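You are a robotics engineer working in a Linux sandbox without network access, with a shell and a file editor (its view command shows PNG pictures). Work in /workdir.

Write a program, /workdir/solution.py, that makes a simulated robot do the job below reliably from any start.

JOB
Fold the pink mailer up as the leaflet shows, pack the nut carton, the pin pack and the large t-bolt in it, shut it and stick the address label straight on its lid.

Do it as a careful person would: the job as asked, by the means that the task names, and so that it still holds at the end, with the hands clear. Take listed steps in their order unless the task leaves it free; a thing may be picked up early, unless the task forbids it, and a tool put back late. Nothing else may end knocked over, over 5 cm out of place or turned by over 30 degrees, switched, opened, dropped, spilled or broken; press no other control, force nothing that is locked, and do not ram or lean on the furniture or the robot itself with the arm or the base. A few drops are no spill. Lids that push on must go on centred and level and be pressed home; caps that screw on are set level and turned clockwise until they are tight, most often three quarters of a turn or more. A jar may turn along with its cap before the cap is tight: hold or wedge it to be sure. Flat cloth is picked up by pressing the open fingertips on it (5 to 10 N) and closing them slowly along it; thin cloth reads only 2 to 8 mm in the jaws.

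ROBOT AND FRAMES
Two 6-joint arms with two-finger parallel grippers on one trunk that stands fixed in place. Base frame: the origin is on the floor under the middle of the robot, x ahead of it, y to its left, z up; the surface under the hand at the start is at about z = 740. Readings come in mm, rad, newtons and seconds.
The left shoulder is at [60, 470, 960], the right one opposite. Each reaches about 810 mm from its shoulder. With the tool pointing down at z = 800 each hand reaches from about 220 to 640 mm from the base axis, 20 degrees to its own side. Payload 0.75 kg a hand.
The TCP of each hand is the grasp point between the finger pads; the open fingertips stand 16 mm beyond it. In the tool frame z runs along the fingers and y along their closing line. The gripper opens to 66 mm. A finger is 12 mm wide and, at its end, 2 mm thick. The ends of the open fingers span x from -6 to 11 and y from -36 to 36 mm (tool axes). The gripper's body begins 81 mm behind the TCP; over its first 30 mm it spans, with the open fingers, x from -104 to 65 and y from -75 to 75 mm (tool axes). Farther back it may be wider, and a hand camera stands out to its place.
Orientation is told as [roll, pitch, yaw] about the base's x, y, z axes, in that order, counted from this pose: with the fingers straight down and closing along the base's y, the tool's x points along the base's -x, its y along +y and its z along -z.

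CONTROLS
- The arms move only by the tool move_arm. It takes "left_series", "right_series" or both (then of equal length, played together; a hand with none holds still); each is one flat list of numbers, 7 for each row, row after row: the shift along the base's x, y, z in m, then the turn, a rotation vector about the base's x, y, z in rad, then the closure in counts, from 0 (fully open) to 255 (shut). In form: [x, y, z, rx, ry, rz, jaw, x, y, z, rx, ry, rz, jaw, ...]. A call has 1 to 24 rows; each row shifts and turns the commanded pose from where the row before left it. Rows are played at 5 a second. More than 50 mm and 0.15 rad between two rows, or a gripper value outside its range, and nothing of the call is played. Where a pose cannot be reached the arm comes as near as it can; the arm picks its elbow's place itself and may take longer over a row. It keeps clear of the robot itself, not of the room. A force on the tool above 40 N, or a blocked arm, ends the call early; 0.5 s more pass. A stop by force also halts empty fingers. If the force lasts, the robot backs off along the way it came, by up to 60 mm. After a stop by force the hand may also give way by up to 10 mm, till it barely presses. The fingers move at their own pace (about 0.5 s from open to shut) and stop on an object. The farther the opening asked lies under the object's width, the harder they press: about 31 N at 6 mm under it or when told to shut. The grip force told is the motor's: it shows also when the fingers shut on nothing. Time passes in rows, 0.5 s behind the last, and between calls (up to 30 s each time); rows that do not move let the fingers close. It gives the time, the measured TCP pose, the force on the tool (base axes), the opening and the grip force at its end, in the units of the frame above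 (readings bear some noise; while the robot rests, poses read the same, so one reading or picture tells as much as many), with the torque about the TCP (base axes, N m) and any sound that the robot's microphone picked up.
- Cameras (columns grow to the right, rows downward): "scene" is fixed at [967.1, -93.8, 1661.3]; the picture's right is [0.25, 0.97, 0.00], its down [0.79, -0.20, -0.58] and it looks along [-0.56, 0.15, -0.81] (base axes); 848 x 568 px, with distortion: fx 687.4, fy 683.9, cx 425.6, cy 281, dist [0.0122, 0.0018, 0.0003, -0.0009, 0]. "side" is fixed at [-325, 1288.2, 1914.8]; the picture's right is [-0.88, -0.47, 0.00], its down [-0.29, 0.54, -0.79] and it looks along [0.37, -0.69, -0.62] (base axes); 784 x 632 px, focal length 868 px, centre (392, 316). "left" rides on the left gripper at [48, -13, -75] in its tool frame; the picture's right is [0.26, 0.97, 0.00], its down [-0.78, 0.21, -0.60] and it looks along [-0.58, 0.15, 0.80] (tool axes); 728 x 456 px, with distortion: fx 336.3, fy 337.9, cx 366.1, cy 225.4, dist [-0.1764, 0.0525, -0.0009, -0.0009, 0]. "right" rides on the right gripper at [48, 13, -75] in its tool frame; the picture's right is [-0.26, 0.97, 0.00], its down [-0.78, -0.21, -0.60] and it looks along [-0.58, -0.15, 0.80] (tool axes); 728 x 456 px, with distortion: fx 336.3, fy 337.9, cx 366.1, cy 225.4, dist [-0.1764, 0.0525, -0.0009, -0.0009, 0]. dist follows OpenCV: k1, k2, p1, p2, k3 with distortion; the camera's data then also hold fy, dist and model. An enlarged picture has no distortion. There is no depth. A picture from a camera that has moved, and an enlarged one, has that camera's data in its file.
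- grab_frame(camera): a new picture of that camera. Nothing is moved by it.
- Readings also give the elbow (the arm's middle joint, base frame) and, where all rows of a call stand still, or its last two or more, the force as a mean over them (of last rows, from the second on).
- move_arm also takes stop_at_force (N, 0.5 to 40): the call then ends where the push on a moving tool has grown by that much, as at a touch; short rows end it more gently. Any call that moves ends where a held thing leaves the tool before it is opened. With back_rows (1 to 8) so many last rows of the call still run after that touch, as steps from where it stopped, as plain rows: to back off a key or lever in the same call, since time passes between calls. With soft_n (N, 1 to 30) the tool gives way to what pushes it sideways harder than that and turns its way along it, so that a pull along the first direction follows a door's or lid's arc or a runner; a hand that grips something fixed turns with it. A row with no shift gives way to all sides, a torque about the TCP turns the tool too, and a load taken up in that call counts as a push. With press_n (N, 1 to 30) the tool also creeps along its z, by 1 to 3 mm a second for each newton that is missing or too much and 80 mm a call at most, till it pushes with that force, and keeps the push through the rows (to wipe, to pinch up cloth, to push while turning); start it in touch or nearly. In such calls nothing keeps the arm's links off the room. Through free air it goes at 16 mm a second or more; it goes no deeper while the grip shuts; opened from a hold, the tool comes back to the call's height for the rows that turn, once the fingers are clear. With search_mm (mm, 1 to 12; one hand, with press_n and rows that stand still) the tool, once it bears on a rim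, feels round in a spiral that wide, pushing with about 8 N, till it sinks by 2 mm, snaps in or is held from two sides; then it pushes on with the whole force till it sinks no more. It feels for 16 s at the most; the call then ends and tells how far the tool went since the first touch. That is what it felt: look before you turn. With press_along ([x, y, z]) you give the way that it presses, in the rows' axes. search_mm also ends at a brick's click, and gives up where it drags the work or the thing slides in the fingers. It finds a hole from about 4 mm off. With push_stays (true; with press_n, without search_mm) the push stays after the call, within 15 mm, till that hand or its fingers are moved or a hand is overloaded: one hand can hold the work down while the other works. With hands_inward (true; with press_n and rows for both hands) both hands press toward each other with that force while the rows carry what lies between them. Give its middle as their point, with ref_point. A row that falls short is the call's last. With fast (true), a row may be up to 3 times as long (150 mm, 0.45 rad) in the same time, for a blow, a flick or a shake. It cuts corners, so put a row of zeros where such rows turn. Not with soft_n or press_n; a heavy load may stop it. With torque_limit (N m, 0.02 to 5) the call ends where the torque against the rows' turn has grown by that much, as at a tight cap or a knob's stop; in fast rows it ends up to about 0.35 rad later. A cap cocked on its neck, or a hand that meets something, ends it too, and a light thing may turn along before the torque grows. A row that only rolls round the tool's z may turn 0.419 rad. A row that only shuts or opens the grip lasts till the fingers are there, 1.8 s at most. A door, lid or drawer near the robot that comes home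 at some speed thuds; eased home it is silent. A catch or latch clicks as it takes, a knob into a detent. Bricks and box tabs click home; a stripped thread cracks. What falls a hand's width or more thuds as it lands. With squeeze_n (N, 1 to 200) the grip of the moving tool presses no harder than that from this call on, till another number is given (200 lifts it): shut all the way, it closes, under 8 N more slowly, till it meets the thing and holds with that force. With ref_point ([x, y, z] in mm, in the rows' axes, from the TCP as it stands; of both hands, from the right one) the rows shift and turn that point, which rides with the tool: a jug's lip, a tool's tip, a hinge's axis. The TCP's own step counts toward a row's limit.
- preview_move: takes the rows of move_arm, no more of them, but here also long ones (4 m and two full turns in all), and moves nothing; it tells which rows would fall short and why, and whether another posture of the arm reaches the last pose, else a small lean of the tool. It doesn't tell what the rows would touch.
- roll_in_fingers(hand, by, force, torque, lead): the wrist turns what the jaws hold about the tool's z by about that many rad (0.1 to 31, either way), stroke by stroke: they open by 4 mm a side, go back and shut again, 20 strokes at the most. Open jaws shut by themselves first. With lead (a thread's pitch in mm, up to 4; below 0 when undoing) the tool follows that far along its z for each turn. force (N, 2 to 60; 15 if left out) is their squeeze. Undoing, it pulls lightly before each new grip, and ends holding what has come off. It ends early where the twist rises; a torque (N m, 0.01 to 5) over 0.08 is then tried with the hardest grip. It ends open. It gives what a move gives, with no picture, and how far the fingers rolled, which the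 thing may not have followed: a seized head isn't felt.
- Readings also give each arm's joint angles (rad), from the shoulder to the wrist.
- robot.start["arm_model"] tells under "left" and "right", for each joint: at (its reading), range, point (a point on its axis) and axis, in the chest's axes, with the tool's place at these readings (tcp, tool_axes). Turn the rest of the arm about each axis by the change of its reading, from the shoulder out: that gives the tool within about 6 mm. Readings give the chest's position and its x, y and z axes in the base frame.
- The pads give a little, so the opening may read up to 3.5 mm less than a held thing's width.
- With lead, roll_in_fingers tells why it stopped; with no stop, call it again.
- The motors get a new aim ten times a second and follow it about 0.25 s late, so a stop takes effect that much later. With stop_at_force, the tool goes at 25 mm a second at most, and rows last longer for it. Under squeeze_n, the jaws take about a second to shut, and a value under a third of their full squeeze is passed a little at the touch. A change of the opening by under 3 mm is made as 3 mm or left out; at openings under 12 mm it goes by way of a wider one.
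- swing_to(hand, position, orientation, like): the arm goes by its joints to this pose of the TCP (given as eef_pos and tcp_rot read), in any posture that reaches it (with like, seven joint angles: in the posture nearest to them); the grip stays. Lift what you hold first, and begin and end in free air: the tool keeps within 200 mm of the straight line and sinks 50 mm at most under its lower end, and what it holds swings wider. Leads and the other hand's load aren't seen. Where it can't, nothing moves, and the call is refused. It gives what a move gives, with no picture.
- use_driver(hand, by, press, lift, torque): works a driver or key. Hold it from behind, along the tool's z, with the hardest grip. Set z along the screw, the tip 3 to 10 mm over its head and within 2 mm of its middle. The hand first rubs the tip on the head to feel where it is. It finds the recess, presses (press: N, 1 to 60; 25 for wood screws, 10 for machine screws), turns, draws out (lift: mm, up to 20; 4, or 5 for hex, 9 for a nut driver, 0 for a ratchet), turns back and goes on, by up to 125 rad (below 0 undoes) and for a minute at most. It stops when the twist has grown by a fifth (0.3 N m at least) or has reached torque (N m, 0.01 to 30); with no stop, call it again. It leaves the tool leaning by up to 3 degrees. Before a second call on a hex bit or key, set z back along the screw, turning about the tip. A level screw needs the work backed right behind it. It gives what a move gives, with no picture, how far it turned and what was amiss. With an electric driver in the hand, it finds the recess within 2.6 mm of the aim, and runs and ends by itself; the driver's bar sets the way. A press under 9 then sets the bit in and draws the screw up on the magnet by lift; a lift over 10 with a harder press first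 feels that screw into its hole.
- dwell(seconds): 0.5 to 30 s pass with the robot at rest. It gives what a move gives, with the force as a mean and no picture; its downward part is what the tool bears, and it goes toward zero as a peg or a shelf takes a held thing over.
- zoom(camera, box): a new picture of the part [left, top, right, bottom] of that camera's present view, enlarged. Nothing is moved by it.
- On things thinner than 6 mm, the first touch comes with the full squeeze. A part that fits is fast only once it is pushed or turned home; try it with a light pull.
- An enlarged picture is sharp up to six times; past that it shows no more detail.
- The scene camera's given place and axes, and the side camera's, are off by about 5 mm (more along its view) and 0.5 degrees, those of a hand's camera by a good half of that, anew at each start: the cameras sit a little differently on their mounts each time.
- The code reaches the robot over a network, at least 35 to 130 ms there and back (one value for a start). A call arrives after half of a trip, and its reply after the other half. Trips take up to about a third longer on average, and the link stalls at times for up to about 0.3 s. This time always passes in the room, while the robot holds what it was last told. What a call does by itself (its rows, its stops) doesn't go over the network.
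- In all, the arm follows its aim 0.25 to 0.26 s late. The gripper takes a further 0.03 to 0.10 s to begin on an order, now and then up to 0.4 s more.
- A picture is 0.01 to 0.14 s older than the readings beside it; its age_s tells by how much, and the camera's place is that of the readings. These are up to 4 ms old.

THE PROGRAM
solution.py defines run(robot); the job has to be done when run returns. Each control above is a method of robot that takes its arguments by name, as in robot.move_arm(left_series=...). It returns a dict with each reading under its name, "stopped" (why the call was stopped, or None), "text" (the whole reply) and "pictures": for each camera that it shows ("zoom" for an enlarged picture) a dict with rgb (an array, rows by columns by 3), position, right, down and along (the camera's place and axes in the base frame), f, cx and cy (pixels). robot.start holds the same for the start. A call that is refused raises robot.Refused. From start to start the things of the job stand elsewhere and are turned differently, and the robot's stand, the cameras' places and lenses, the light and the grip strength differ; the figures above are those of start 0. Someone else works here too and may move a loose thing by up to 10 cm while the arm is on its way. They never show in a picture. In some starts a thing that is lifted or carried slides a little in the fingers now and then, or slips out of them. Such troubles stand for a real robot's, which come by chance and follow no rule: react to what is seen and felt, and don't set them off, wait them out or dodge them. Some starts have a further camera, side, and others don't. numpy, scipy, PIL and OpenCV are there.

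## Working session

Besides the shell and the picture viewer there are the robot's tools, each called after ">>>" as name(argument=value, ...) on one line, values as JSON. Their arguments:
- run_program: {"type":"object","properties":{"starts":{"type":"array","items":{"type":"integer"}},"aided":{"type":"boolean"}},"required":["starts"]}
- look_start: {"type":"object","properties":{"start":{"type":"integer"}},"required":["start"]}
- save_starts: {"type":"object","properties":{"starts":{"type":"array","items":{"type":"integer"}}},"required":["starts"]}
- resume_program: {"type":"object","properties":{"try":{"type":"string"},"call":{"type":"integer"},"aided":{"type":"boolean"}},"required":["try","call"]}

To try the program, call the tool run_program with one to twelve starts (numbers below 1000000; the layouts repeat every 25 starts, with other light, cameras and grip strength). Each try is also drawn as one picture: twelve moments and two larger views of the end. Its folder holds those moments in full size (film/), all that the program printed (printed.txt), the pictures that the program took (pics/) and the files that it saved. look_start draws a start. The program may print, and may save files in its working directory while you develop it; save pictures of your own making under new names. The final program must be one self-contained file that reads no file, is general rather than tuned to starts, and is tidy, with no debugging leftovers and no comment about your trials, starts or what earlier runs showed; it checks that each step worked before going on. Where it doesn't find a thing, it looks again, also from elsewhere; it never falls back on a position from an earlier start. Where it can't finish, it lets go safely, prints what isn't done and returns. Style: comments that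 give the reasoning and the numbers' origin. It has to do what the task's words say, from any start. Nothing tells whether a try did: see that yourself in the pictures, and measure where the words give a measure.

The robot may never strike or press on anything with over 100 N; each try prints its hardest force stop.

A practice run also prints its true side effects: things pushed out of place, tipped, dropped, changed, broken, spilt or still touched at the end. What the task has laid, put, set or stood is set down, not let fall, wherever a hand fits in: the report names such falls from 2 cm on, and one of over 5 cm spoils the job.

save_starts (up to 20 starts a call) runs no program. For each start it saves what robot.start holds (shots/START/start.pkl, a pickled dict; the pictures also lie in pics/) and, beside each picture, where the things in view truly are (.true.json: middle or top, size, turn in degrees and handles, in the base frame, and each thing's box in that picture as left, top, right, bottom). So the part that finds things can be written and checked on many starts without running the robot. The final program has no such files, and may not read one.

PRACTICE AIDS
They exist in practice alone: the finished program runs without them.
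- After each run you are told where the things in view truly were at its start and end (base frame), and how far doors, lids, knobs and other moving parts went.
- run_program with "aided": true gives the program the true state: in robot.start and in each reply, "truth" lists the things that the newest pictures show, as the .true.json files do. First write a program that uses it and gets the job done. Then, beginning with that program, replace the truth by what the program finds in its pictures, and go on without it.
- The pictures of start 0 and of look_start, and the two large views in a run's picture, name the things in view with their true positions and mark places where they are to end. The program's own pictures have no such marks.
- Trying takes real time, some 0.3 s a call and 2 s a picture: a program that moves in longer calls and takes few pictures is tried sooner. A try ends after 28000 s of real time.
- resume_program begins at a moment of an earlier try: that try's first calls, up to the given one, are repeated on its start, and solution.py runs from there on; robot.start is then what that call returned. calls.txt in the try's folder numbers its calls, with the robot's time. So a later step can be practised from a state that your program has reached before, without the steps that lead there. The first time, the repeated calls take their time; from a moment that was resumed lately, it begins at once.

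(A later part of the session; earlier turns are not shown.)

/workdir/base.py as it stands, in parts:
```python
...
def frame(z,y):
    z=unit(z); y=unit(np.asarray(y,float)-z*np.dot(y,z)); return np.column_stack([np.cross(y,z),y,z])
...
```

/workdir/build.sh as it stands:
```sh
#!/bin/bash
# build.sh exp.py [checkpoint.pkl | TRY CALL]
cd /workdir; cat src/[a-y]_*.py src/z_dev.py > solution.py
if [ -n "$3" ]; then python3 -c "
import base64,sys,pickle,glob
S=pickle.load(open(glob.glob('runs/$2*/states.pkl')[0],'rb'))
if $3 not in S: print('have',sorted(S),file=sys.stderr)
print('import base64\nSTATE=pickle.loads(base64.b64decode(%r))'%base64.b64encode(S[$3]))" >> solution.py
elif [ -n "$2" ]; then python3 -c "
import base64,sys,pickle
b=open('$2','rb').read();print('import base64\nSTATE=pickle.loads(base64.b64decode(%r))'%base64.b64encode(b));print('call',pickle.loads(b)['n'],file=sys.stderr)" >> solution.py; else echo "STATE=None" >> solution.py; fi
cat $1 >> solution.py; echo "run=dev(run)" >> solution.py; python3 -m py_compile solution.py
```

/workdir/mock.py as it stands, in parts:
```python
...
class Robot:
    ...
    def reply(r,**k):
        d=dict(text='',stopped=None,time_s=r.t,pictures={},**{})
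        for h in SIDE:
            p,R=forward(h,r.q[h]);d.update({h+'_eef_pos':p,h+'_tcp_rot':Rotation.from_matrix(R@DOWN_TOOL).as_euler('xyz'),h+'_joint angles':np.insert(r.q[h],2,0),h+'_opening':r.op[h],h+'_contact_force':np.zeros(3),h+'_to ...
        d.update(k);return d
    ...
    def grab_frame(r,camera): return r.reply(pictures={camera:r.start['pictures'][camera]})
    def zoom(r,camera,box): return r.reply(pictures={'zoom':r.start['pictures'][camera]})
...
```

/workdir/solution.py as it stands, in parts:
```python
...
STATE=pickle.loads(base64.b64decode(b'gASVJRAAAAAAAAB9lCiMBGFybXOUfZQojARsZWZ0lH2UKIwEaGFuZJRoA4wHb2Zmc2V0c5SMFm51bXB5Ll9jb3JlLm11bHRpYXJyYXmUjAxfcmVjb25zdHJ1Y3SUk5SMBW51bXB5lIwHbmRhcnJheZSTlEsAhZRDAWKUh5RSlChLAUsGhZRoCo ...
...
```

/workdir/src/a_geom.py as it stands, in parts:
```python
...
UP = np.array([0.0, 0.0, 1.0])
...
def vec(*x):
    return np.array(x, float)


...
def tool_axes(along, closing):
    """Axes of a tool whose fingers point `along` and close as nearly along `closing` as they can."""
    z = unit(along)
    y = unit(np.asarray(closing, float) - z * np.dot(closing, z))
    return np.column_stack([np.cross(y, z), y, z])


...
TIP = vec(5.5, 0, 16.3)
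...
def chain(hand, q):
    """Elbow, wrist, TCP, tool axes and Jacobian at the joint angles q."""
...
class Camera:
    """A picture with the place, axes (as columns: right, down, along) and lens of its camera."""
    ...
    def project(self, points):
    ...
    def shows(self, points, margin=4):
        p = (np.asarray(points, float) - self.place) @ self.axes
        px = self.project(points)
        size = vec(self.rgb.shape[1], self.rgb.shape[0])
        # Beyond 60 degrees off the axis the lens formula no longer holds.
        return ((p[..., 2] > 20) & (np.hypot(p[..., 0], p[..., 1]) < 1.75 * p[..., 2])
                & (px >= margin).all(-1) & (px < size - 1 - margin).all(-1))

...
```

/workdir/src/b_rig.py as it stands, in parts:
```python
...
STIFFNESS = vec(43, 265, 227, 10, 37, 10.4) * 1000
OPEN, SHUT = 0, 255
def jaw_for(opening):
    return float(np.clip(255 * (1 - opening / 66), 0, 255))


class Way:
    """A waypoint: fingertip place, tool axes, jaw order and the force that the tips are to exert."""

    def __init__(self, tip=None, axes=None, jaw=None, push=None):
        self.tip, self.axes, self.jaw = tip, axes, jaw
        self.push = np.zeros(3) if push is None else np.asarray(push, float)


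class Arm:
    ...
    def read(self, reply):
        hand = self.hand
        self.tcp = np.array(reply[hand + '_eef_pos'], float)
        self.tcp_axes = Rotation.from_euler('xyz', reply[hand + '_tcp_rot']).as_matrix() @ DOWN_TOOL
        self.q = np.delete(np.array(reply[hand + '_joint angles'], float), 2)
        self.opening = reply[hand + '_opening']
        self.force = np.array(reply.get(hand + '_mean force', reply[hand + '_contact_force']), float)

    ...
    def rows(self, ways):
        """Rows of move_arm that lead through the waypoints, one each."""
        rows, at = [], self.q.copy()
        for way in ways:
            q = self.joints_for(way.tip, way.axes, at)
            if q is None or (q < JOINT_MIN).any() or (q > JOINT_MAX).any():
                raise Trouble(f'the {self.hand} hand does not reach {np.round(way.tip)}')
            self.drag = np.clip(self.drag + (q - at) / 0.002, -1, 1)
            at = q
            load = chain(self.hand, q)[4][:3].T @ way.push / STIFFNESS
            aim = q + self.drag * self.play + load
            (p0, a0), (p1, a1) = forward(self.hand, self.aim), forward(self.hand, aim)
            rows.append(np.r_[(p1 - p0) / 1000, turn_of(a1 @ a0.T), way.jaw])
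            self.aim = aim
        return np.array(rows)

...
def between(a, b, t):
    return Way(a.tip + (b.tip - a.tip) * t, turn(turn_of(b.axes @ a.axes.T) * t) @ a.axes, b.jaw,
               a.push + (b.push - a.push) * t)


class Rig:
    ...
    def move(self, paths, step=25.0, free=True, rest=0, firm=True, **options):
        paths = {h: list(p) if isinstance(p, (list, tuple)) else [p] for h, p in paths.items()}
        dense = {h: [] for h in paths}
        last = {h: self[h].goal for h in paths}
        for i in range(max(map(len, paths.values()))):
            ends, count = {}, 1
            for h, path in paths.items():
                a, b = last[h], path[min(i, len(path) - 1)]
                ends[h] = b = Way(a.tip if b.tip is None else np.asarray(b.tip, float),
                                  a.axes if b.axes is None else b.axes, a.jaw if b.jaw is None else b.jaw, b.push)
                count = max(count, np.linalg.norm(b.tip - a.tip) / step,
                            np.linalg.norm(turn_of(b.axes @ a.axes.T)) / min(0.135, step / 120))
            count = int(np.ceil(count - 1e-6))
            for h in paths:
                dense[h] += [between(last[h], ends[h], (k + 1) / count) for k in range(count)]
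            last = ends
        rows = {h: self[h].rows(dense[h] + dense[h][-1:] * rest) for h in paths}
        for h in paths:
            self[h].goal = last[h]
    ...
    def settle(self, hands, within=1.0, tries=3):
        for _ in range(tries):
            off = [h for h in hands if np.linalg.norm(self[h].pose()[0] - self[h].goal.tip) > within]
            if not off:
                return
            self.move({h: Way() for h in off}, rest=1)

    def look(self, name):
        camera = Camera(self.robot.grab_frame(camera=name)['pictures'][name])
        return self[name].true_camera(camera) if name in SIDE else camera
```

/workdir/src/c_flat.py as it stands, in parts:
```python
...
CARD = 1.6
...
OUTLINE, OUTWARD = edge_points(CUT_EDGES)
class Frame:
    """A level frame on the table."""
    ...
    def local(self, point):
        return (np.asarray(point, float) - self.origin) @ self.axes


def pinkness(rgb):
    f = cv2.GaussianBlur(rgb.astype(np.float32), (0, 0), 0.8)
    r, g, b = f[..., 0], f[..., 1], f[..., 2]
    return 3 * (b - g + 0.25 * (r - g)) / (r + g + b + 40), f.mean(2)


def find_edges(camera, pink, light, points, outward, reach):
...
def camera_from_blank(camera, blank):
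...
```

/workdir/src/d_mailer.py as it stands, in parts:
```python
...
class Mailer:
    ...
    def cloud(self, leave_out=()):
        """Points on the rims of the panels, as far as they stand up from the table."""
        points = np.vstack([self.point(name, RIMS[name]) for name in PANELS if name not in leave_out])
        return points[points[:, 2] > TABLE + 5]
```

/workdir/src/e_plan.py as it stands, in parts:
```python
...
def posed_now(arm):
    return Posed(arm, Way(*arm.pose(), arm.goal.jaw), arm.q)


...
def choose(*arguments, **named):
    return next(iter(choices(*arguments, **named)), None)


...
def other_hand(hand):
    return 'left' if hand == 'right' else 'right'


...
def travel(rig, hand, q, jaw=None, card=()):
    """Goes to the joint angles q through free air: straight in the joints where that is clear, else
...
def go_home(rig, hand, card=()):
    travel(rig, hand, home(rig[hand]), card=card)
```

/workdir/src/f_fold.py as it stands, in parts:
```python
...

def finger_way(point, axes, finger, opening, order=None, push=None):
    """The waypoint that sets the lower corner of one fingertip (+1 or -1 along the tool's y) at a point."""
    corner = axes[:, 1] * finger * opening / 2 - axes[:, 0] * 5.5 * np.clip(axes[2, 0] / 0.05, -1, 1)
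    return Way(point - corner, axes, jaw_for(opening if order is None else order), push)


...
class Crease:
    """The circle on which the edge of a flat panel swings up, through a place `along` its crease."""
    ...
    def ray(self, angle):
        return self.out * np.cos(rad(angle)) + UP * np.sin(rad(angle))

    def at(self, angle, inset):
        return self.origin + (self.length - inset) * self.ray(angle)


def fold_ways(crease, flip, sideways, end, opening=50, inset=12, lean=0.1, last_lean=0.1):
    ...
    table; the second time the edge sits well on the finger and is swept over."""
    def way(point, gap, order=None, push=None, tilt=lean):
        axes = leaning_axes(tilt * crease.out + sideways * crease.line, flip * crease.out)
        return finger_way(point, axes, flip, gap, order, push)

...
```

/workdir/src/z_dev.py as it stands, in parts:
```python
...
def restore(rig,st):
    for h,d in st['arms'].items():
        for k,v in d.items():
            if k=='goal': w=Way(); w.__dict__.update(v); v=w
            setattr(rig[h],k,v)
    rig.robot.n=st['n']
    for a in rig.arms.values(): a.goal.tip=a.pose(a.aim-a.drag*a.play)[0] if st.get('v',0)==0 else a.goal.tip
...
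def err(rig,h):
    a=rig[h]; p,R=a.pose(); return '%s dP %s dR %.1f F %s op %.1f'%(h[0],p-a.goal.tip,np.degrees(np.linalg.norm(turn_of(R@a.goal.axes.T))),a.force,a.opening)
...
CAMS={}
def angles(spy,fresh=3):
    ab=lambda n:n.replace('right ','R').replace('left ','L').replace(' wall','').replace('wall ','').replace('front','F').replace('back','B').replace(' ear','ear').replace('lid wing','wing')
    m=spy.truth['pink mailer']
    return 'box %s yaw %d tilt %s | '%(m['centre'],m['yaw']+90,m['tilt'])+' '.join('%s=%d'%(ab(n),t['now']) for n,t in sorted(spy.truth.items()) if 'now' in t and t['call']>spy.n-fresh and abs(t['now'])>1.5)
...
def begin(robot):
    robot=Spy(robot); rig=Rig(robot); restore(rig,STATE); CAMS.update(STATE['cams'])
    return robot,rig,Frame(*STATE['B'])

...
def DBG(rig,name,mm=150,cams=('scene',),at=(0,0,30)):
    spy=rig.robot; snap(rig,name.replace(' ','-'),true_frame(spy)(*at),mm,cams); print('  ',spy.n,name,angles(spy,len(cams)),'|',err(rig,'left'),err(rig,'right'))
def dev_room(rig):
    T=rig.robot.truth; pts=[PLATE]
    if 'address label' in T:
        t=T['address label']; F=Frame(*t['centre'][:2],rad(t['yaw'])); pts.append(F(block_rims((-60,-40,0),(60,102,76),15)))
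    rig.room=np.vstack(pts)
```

View /workdir/start0/pics/000_scene.png

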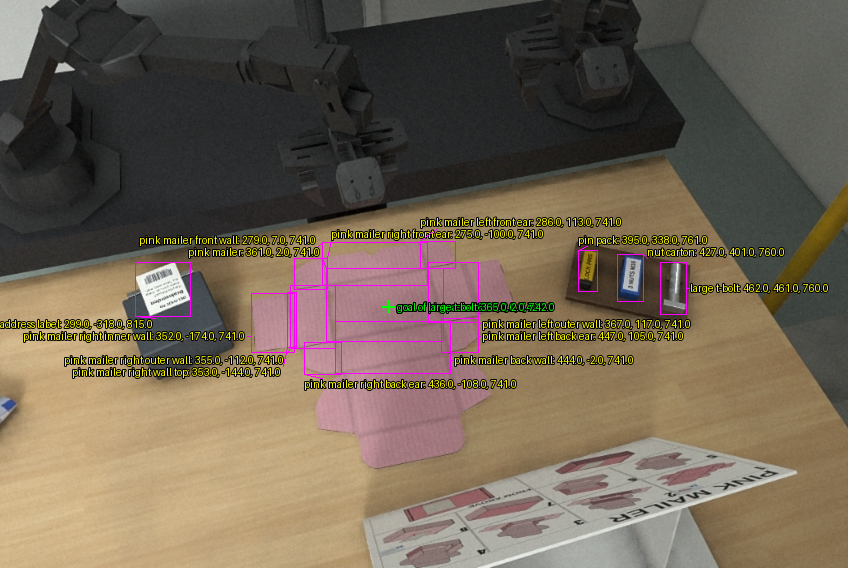

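View /workdir/v/a.png

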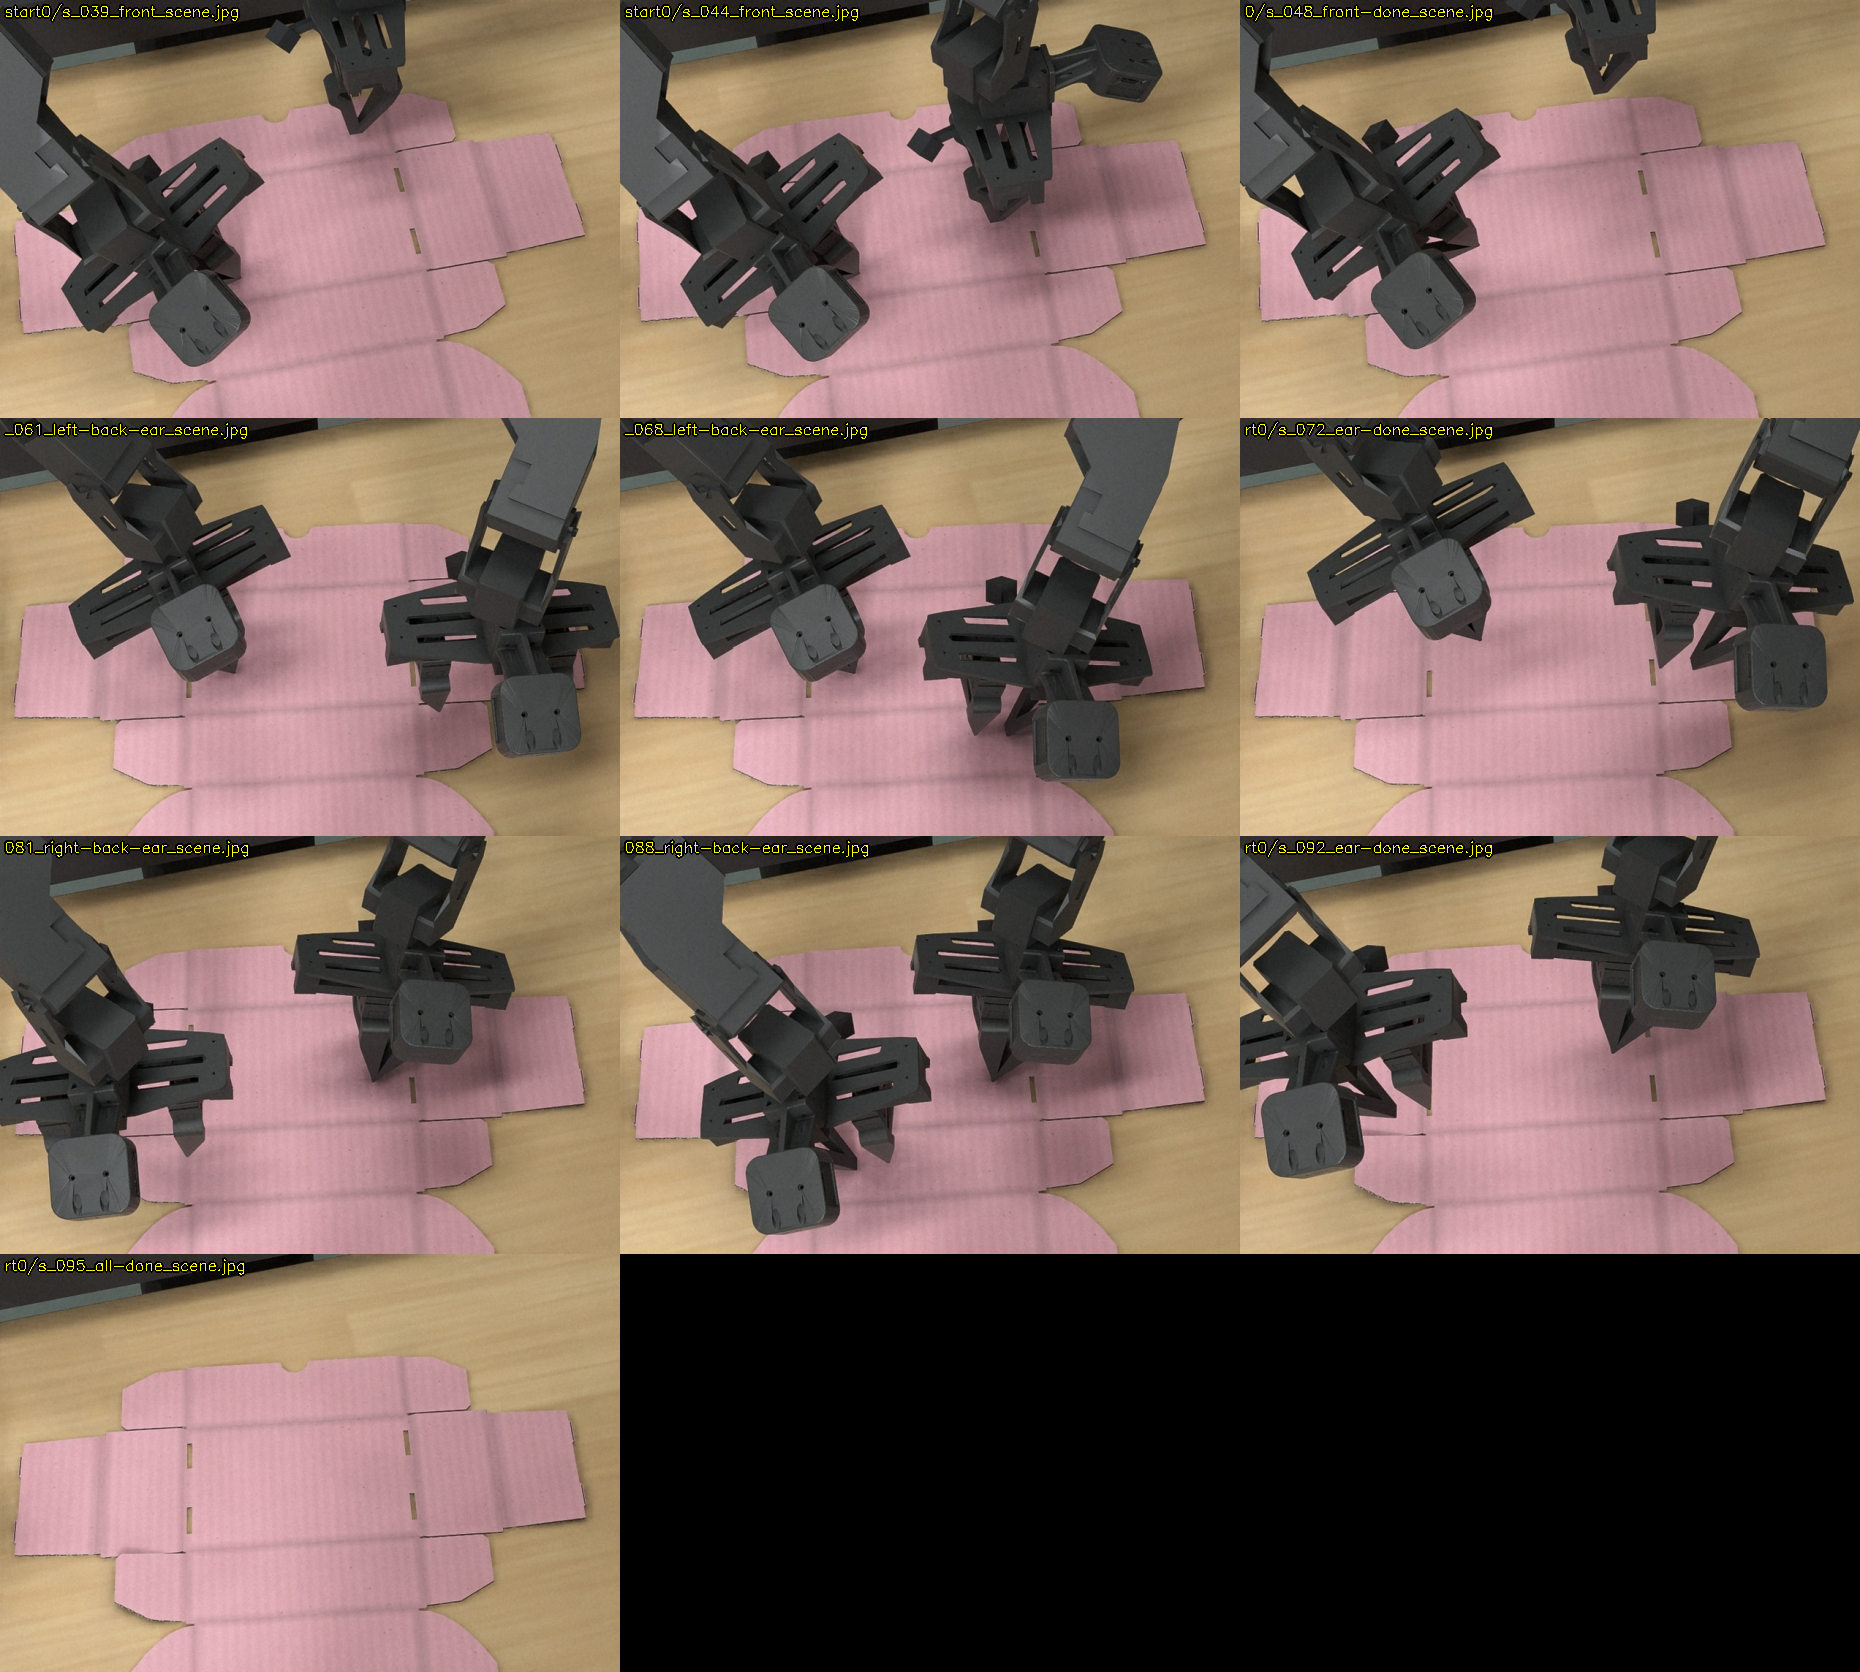

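```bash
cd /workdir; python3 - <<'E'
import json,glob
for t in json.load(open('shots/0/pics/000_scene.true.json' if glob.glob('shots/0/pics/000_scene.true.json') else glob.glob('shots/0/pics/*scene*.true.json')[0]))['things'][:5]: print(t)
E
ls shots/0/pics; cat montage.py; python3 montage.py v/a.png 4 460 $(ls runs/018_start0/s_*.jpg | head -12)
```

```text
{'name': 'pink mailer', 'centre': [361.0, 2.0, 741.0], 'size': [171.0, 107.0, 2.0], 'yaw': -93.0, 'tilt': 0, 'foot_top_z': [740.0, 742.0], 'box': [326, 268, 443, 341]}
{'name': 'nut carton', 'centre': [427.0, 401.0, 760.0], 'size': [30.0, 78.0, 17.0], 'yaw': 60.0, 'tilt': 0, 'foot_top_z': [752.0, 769.0], 'box': [617, 254, 643, 301]}
{'name': 'pink mailer inside', 'top': [365.0, 2.0, 742.0], 'size': [132.0, 81.0], 'yaw': -93.0}
{'name': 'pin pack', 'centre': [395.0, 338.0, 761.0], 'size': [20.0, 70.0, 18.0], 'yaw': 60.0, 'tilt': 0, 'foot_top_z': [752.0, 770.0], 'box': [578, 250, 597, 291]}
{'name': 'large t-bolt', 'centre': [462.0, 461.0, 760.0], 'size': [34.0, 90.0, 16.0], 'yaw': 60.0, 'tilt': 0, 'foot_top_z': [752.0, 768.0], 'box': [660, 262, 686, 314]}
000_left.json
000_left.png
000_left.true.json
000_right.json
000_right.png
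000_right.true.json
000_scene.json
000_scene.png
000_scene.true.json
000_side.json
000_side.png
000_side.true.json
import sys,cv2,numpy as np
def montage(files,out,cols=3,w=640,labels=None):
    ims=[]
    for i,f in enumerate(files):
        im=cv2.imread(f) if isinstance(f,str) else f
        h=int(im.shape[0]*w/im.shape[1]); im=cv2.resize(im,(w,h),interpolation=cv2.INTER_AREA)
        t=labels[i] if labels else (f[-28:] if isinstance(f,str) else str(i))
        cv2.putText(im,t,(4,16),0,0.5,(0,0,0),3);cv2.putText(im,t,(4,16),0,0.5,(0,255,255),1)
        ims.append(im)
    H=max(i.shape[0] for i in ims)
    ims=[np.pad(i,((0,H-i.shape[0]),(0,0),(0,0))) for i in ims]
    while len(ims)%cols: ims.append(np.zeros_like(ims[0]))
    cv2.imwrite(out,np.vstack([np.hstack(ims[i:i+cols]) for i in range(0,len(ims),cols)]))
if __name__=='__main__':
    montage(sys.argv[4:],sys.argv[1],int(sys.argv[2]),int(sys.argv[3]))ls: cannot access 'runs/018_start0/s_*.jpg': No such file or directory
Traceback (most recent call last):
  File "/workdir/montage.py", line 15, in <module>
    montage(sys.argv[4:],sys.argv[1],int(sys.argv[2]),int(sys.argv[3]))
    ~~~~~~~^^^^^^^^^^^^^^^^^^^^^^^^^^^^^^^^^^^^^^^^^^^^^^^^^^^^^^^^^^^^
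  File "/workdir/montage.py", line 10, in montage
    H=max(i.shape[0] for i in ims)
ValueError: max() iterable argument is empty
```

View /workdir/v/a.png

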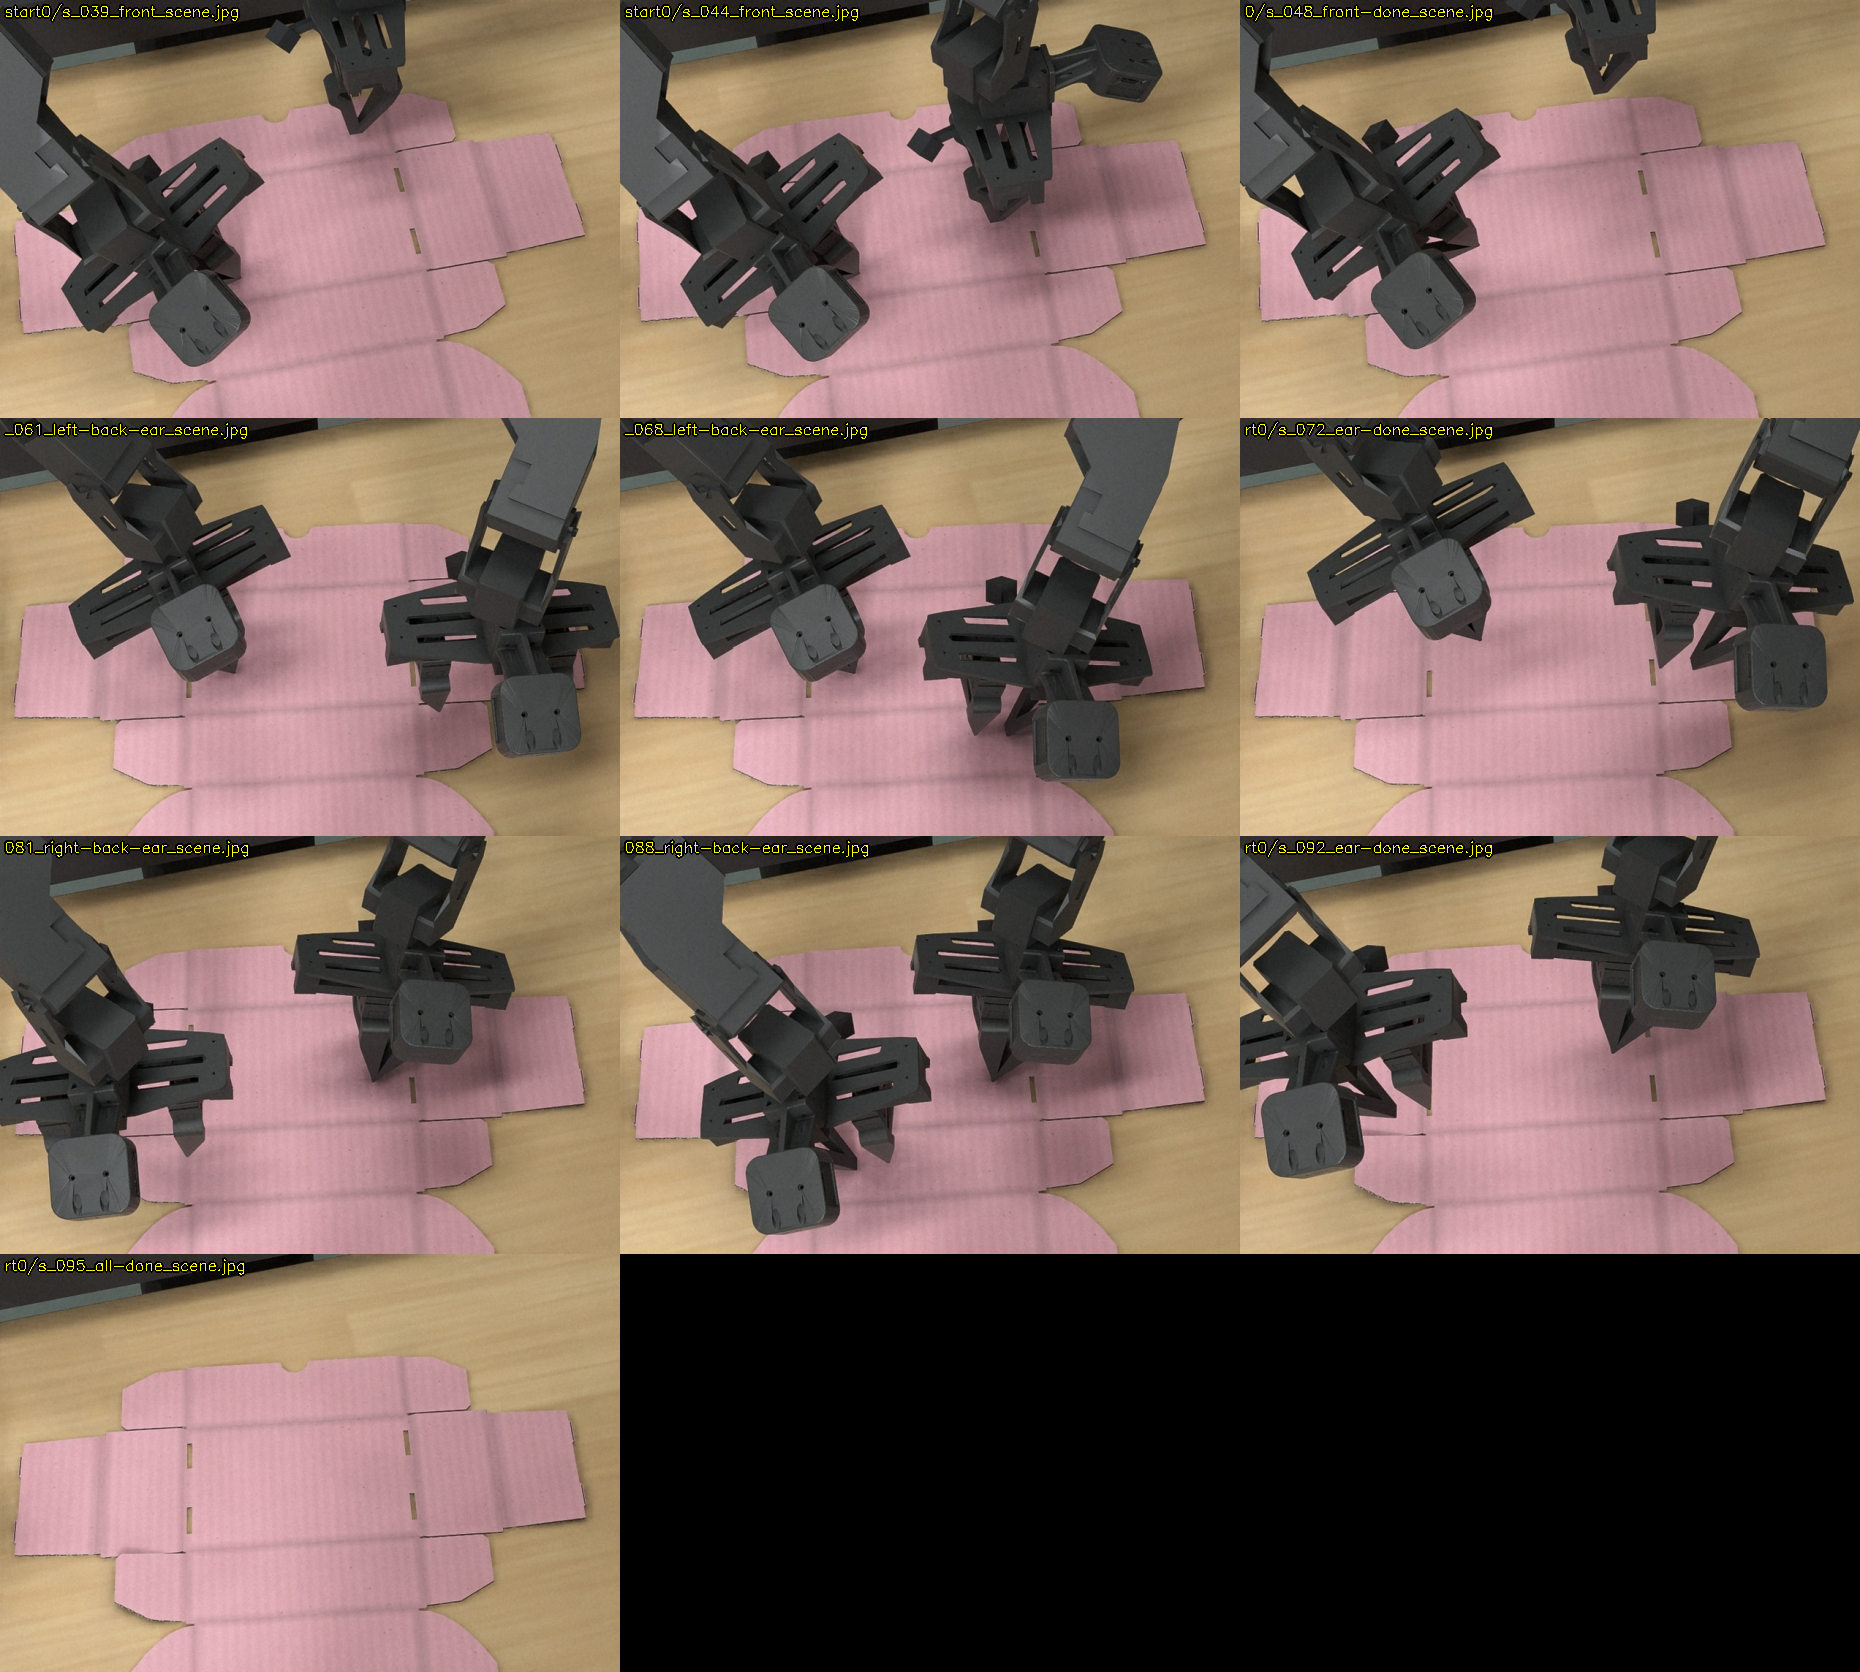

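```bash
cd /workdir; python3 - <<'E'
import re
s=open('src/b_rig.py').read()
s=s.replace('''    """A waypoint: fingertip place, tool axes, jaw order and the force that the tips are to exert."""

    def __init__(self, tip=None, axes=None, jaw=None, push=None):
        self.tip, self.axes, self.jaw = tip, axes, jaw
        self.push = np.zeros(3) if push is None else np.asarray(push, float)
''','''    """A waypoint: fingertip place, tool axes, jaw order, and the force and the torque about that
    place (N mm) that the hand is to exert."""

    def __init__(self, tip=None, axes=None, jaw=None, push=(0, 0, 0), twist=(0, 0, 0)):
        self.tip, self.axes, self.jaw = tip, axes, jaw
        self.push, self.twist = vec(*push), vec(*twist)
''')
s=s.replace('''            load = chain(self.hand, q)[4][:3].T @ way.push / STIFFNESS
''','''            wrench = np.r_[way.push, way.twist + np.cross(way.axes @ TIP, way.push)]
            load = chain(self.hand, q)[4].T @ wrench / STIFFNESS
''')
s=s.replace("a.push + (b.push - a.push) * t)","a.push + (b.push - a.push) * t, a.twist + (b.twist - a.twist) * t)")
s=s.replace("a.jaw if b.jaw is None else b.jaw, b.push)","a.jaw if b.jaw is None else b.jaw,\n                                  b.push, b.twist)")
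open('src/b_rig.py','w').write(s)
s=open('src/f_fold.py').read()
s=s.replace("order=None, push=None):\n    \"\"\"The waypoint","order=None, push=(0, 0, 0)):\n    \"\"\"The waypoint").replace("jaw_for(opening if order is None else order), push)","jaw_for(opening if order is None else order), push, np.cross(corner, push))").replace("order=None, push=None, tilt","order=None, push=(0, 0, 0), tilt")
open('src/f_fold.py','w').write(s)
s=open('src/z_dev.py').read()
s=s.replace("w=Way(); w.__dict__.update(v); v=w","w=Way(); w.__dict__.update(v); v=w")
s+='''
def calib_scene(rig,B):
    if rig.robot.start.get('mock'): return
    c=rig.look('scene'); f=camera_from_blank(c,B)[0]; EXTRA['scene']=(f.place-c.place,f.axes@c.axes.T)
def scene_cam(rig,point=None,mm=260):
    spy=rig.robot; d,R=EXTRA.get('scene') or STATE['scene']; EXTRA['scene']=(d,R)
    if point is None: c=rig.look('scene')
    else:
        c=Camera(CAMS['scene']); u=c.project(point); h=mm*c.focal[0]/((point-c.place)@c.axes[:,2]); H,W=c.rgb.shape[:2]; w=h*W/H
        l=np.clip(u[0]-w,0,W-2*w);t=np.clip(u[1]-h,0,H-2*h)
        c=Camera(spy.zoom(camera='scene',box=[int(x) for x in(l,t,l+2*w,t+2*h)])['pictures']['zoom'])
    return c.at(c.place+d,R@c.axes)
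def survey_flat(rig,B,name='sv'):
    if rig.robot.start.get('mock'): return B
    cam=scene_cam(rig,B(50,0,0),200); pink,light=pinkness(cam.rgb); x=vec(*B.origin[:2],B.yaw)
    cv2.imwrite('s_%03d_%s.jpg'%(rig.robot.n,name),cam.rgb[...,::-1])
    for reach in(24,12,6,3):
        F=Frame(*x); P=F(OUTLINE+CARD*UP); ok=cam.shows(P); p,px,n=find_edges(cam,pink,light,P[ok],F.way(OUTWARD)[ok],reach); L=F.local(p)
        f=least_squares(lambda x:((cam.project(Frame(*x)(L))-px)*n).sum(1),x,loss='cauchy',f_scale=max(reach/6,.5),x_scale=[1,1,.01]); x=f.x
    print('   survey',x[:2],'%.2f'%np.degrees(x[2]),'hits',(abs(f.fun)<1).sum(),'|',angles(rig.robot,1)); EXTRA['B']=tuple(x); return Frame(*x)
'''
open('src/z_dev.py','w').write(s)
E
cat > e15.py <<'E'
def pinch_lift(rig,hand,M,name,length,along,behind,end=35,squeeze=8,N=16):
    def ways(option):
        flip,sideways=option
        cr=Crease(M,name,length,along)
        pivot=cr.origin-behind*cr.out+CARD/2*UP
        def way(phi,gap,order,push=(0,0,0),z=0):
            c=cr.ray(phi); zz=np.cross(cr.line,c); zz*=-np.sign(zz[2])
            R=tool_axes(zz*np.cos(sideways)-cr.line*np.sin(sideways),flip*c)
            return finger_way(pivot+z*UP,R,-flip,gap,order,push)
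        t0=-1.4
        land=[way(t0,66,66,z=40),way(t0,66,66,z=5)]
        w=way(t0,66,66,-N*UP); w.push=w.push-4*UP; w.twist=w.twist+np.cross(33*cr.out,-4*UP)
        down=[way(t0,66,66),w]
        w2=copy.copy(w); w2.jaw=jaw_for(length+behind-15)
        lift=[]
        for a in np.r_[0,2,5,np.arange(10,end+1,5)]:
            e=cr.at(a,0)-pivot; e2=vec(e@cr.out,e[2]); 
            lift.append(way(np.degrees(np.arctan2(e2[1],e2[0]))-.7,np.linalg.norm(e2),length+behind-15,-N*UP))
        return land,down,w2,lift
    def stroke(o):
        land,down,w2,lift=ways(o); return [land[0],down[0],lift[4],lift[-1]]
    c=choose(rig,hand,[(s*s,(f,s)) for f in(1,-1) for s in(-.6,-.4,-.2,0,.2,.4,.6)],stroke,(),[posed_now(rig[other_hand(hand)])])
    print('plan',name,c.option,c.cost); land,down,w2,lift=ways(c.option)
    travel(rig,hand,c.poses[0].q,OPEN,M.cloud()); rig.move({hand:land[1]},step=12,squeeze_n=squeeze); rig.settle([hand]); print(err(rig,hand))
    rig.move({hand:down},step=3,free=False,rest=1); print('down',err(rig,hand))
    rig.move({hand:w2},free=False,rest=4); print('shut',err(rig,hand),rig.reply[hand+'_gripper_force']); DBG(rig,name,100,at=M.frame.local(w2.tip))
    rig.move({hand:lift[:5]},step=4,free=False); DBG(rig,name,100,at=M.frame.local(w2.tip))
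    rig.move({hand:lift[5:]},step=4,free=False); DBG(rig,name,100,at=M.frame.local(w2.tip))
    g=rig[hand].goal
    rig.move({hand:[Way(),Way(jaw=OPEN)]},free=False,rest=2); rig.move({hand:Way(g.tip+50*UP)}); go_home(rig,hand)
def run(robot):
    robot,rig,B=begin(robot); robot.grab_frame(camera='scene'); dev_room(rig); calib_scene(rig,B)
    for hand,name,L,along,b in(('left','left back ear',49,0,12),('left','front',58.3,-40,3.5),('right','right inner',56.8,0,5.5)):
        pinch_lift(rig,hand,Mailer(B),name,L,along,b); B=survey_flat(rig,B)
E
./build.sh e15.py cp0_cal.pkl && python3 mock.py | grep -v '^ '
```

```text
plan left back ear (-1, 0.2) 0.09717588252172774
l dP [ 5.  -9.7 14.6] dR 2.1 F [0. 0. 0.] op 66.0
down l dP [-24.9  26.2 -43.1] dR 7.4 F [0. 0. 0.] op 66.0
shut l dP [-17.5  12.3 -24.6] dR 4.7 F [0. 0. 0.] op 46.0 0
plan front (-1, 0) 0.013274617453724942
l dP [ 4.  -8.4 12.7] dR 1.7 F [0. 0. 0.] op 66.0
down l dP [-19.   21.5 -34.1] dR 5.8 F [0. 0. 0.] op 66.0
shut l dP [-12.4   7.8 -17.6] dR 3.6 F [0. 0. 0.] op 46.8 0
plan right inner (-1, -0.6) 2.443683770706577
r dP [-2.   0.7  5.7] dR 0.5 F [0. 0. 0.] op 66.0
down r dP [-17.9 -17.9 -29.5] dR 5.9 F [0. 0. 0.] op 66.0
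shut r dP [-16.4 -11.9 -18.9] dR 4.8 F [0. 0. 0.] op 47.3 0
last call 63
cpu 0.3call 26
```

```bash
cd /workdir; sed -i "s/('right','right inner',56.8,0,5.5)/('left','left inner',56.8,0,5.5)/" e15.py; ./build.sh e15.py cp0_cal.pkl && python3 mock.py | grep plan
```

```text
plan left back ear (-1, 0.2) 0.09717588252172774
plan front (-1, 0) 0.013274617453724942
plan left inner (1, 0) 0.017916321129514017call 26
```

>>> resume_program(try="008_start0", call=26, aided=true)

```text
start 0: the program ran to its end; ended at 102 s after 50 calls; force stops 0; side effects: none; picture: runs/020_start0/film.png
truly, at the start (base frame, mm): pink mailer middle [361.0, 2.0, 741.0], turned -93.0 degrees; nut carton middle [427.0, 401.0, 760.0], turned 60.0 degrees; pink mailer inside top [365.0, 2.0, 742.0], turned -93.0 degrees; pin pack middle [395.0, 338.0, 761.0], turned 60.0 degrees; large t-bolt middle [462.0, 461.0, 760.0], turned 60.0 degrees; address label middle [299.0, -318.0, 815.0], turned -76.0 degrees; pink mailer front wall middle [279.0, 7.0, 741.0], turned to 0.0 degrees (shut 90.0, open 0.0); pink mailer right outer wall middle [355.0, -112.0, 741.0], turned to -0.0 degrees (shut 90.0, open 0.0); pink mailer back wall middle [444.0, -2.0, 741.0], turned to -0.0 degrees (shut 90.0, open 0.0); pink mailer right front ear middle [275.0, -100.0, 741.0], turned to -0.0 degrees (shut 90.0, open 0.0); pink mailer right wall top middle [353.0, -144.0, 741.0], turned to 0.0 degrees (shut 90.0, open 0.0); pink mailer right back ear middle [436.0, -108.0, 741.0], turned to 0.0 degrees (shut 90.0, open 0.0); pink mailer right inner wall middle [352.0, -174.0, 741.0], turned to 0.0 degrees (shut 90.0, open 0.0); pink mailer left outer wall middle [367.0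, 117.0, 741.0], turned to -0.0 degrees (shut 90.0, open 0.0); pink mailer left front ear middle [286.0, 113.0, 741.0], turned to -0.0 degrees (shut 90.0, open 0.0); pink mailer left back ear middle [447.0, 105.0, 741.0], turned to 0.0 degrees (shut 90.0, open 0.0)
truly, at the end (base frame, mm): pink mailer middle [365.0, -3.0, 741.0], turned -93.0 degrees; nut carton middle [427.0, 401.0, 760.0], turned 60.0 degrees; pink mailer inside top [369.0, -3.0, 742.0], turned -93.0 degrees; pin pack middle [395.0, 338.0, 761.0], turned 60.0 degrees; large t-bolt middle [462.0, 461.0, 760.0], turned 60.0 degrees; address label middle [299.0, -318.0, 815.0], turned -76.0 degrees; label feeder middle [341.0, -308.0, 777.0], turned -76.0 degrees; pink mailer right inner wall middle [355.0, -179.0, 741.0], turned to -0.0 degrees (shut 90.0, open 0.0); sample board middle [427.0, 401.0, 749.0], turned 60.0 degrees; pink mailer left inner wall middle [374.0, 174.0, 743.0], turned to 3.8 degrees (shut 90.0, open 0.0); pink mailer right wall top middle [357.0, -149.0, 741.0], turned to -0.0 degrees (shut 90.0, open 0.0); pink mailer left wall top middle [372.0, 144.0, 741.0], turned to 0.2 degrees (shut 90.0, open 0.0); pink mailer right outer wall middle [359.0, -117.0, 741.0], turned to 0.1 degrees (shut 90.0, open 0.0); pink mailer left outer wall middle [371.0, 112.0, 741.0], turned to -0.0 degrees (shut 90.0, open 0.0); pink mailer right front ear middle [278.0, -105.0, 741.0], turned to 0.0 degrees (shut 90.0, open 0.0); pink mailer left front ear middle [289.0, 108.0, 741.0], turned to 0.0 degrees (shut 90.0, open 0.0)
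truly, parts that move: pink mailer front wall turns from 90 (shut) to 0 (open) degrees: 0 at the start, 0 to 0.6 on the way, 0.6 at the end; pink mailer right outer wall turns from 90 (shut) to 0 (open) degrees: -0 at the start, -0 to 0.1 on the way, 0.1 at the end; pink mailer back wall turns from 90 (shut) to 0 (open) degrees: -0 at the start, -0 to -0 on the way, -0 at the end; pink mailer right front ear turns from 90 (shut) to 0 (open) degrees: -0 at the start, -0 to -0 on the way, 0 at the end; pink mailer right wall top turns from 90 (shut) to 0 (open) degrees: 0 at the start, 0 to 0 on the way, -0 at the end; pink mailer right back ear turns from 90 (shut) to 0 (open) degrees: 0 at the start, 0 to 0 on the way, 0 at the end; pink mailer right inner wall turns from 90 (shut) to 0 (open) degrees: 0 at the start, 0 to 0 on the way, -0 at the end; pink mailer left outer wall turns from 90 (shut) to 0 (open) degrees: -0 at the start, -0.1 to -0 on the way, -0 at the end
3 -6.8 -3.8] op 66.0
down l dP [-1.   1.4  0.4] dR 0.4 F [ 7.3 -6.7 18.4] op 65.9
shut l dP [-1.4  0.7  0.6] dR 1.1 F [ 0.7  0.7 19.4] op 59.2 9.3
   36 left back ear box [360.0, 5.0, 741.0] yaw -3 tilt 0 |  | l dP [-1.4  0.7  0.6] dR 1.1 F [ 0.7  0.7 19.4] op 59.2 r dP [-1.3 -0.5  1.4] dR 0.1 F [2.8 2.1 0.2] op 66.0
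   38 left back ear box [361.0, 5.0, 741.0] yaw -3 tilt 0 | LBear=13 | l dP [-1.3  4.  -0.3] dR 2.3 F [-2.9  6.8 19.2] op 58.6 r dP [-1.5 -0.6  0.9] dR 0.1 F [ 1.8  2.8 -0.6] op 66.0
   40 left back ear box [361.0, 4.0, 741.0] yaw -2 tilt 0 | LBear=30 | l dP [-1.6  4.  -0.7] dR 6.1 F [-5.9 14.9 24.3] op 57.2 r dP [-1.5 -0.6  1.4] dR 0.0 F [ 2.4  2.5 -1. ] op 66.0
   survey [360.   -0.9] -3.62 hits 381 | box [362.0, -1.0, 741.0] yaw -4 tilt 0 | 
plan front (-1, 0) 0.013142532495124065
l dP [-0.6  0.8 -0.3] dR 0.2 F [ 3.  -6.7 -4. ] op 66.0
down l dP [-1.  -1.2  0.9] dR 2.0 F [-0.3  5.1 21.1] op 66.0
shut l dP [ 1.4 -1.6  1.4] dR 2.3 F [ 3.3 -1.3 21.1] op 61.3 8.5
   52 front box [361.0, -1.0, 741.0] yaw -3 tilt 0 | LBear=9 | l dP [ 1.4 -1.6  1.4] dR 2.3 F [ 3.3 -1.3 21.1] op 61.3 r dP [-1.3 -1.7  1.9] dR 0.1 F [ 1.3  1.1 -0.4] op 66.0
   54 front box [360.0, -1.0, 741.0] yaw -4 tilt 0 | LBear=9 | l dP [ 4.  -0.1 -0.7] dR 0.8 F [-1.8  2.3 16.6] op 47.2 r dP [-1.3 -1.7  1.9] dR 0.1 F [ 0.4  1.  -0.4] op 66.0
   56 front box [360.0, -1.0, 741.0] yaw -4 tilt 0 | LBear=9 | l dP [ 2.7  0.4 -3.1] dR 3.9 F [-4.6  2.3 18.5] op 45.9 r dP [-1.3 -1.7  1.9] dR 0.1 F [ 1.   0.8 -0.8] op 66.0
   survey [359.2  -0.2] -3.93 hits 385 | box [361.0, -1.0, 741.0] yaw -4 tilt 0 | 
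plan left inner (1, 0) 0.017818900121635683
l dP [ 0.5 -2.1  2.6] dR 0.2 F [-1.9  0.1 -3.9] op 66.0
down l dP [-0.6  1.2 -0.1] dR 0.4 F [ 0.1 -2.9 24.3] op 66.0
shut l dP [-0.6 -0.9  0. ] dR 0.6 F [-4.2  0.1 20. ] op 60.6 8.1
   68 left inner box [361.0, 0.0, 741.0] yaw -4 tilt 0 | LBear=9 | l dP [-0.6 -0.9  0. ] dR 0.6 F [-4.2  0.1 20. ] op 60.6 r dP [-1.3 -1.7  2.5] dR 0.2 F [ 0.6  0.6 -0.3] op 66.0
   70 left inner box [361.0, 0.0, 741.0] yaw -4 tilt 0 | LBear=9 Linner=8 Ltop=6 | l dP [-0.2  1.   0.3] dR 0.8 F [-3.6  5.  18.8] op 60.2 r dP [-1.3 -1.7  2.5] dR 0.2 F [ 1.   0.1 -0.5] op 66.0
   72 left inner box [364.0, -1.0, 741.0] yaw -3 tilt 0 | LBear=9 Linner=21 Ltop=11 | l dP [-0.4  0.5 -0.4] dR 3.0 F [-3.4 10.8 25.6] op 59.5 r dP [-1.3 -1.7  2.5] dR 0.2 F [ 1.4 -0.8  0.2] op 66.0
   survey [362.6  -2.2] -3.08 hits 340 | box [365.0, -3.0, 741.0] yaw -3 tilt 0 | Linner=3
last call 76
```

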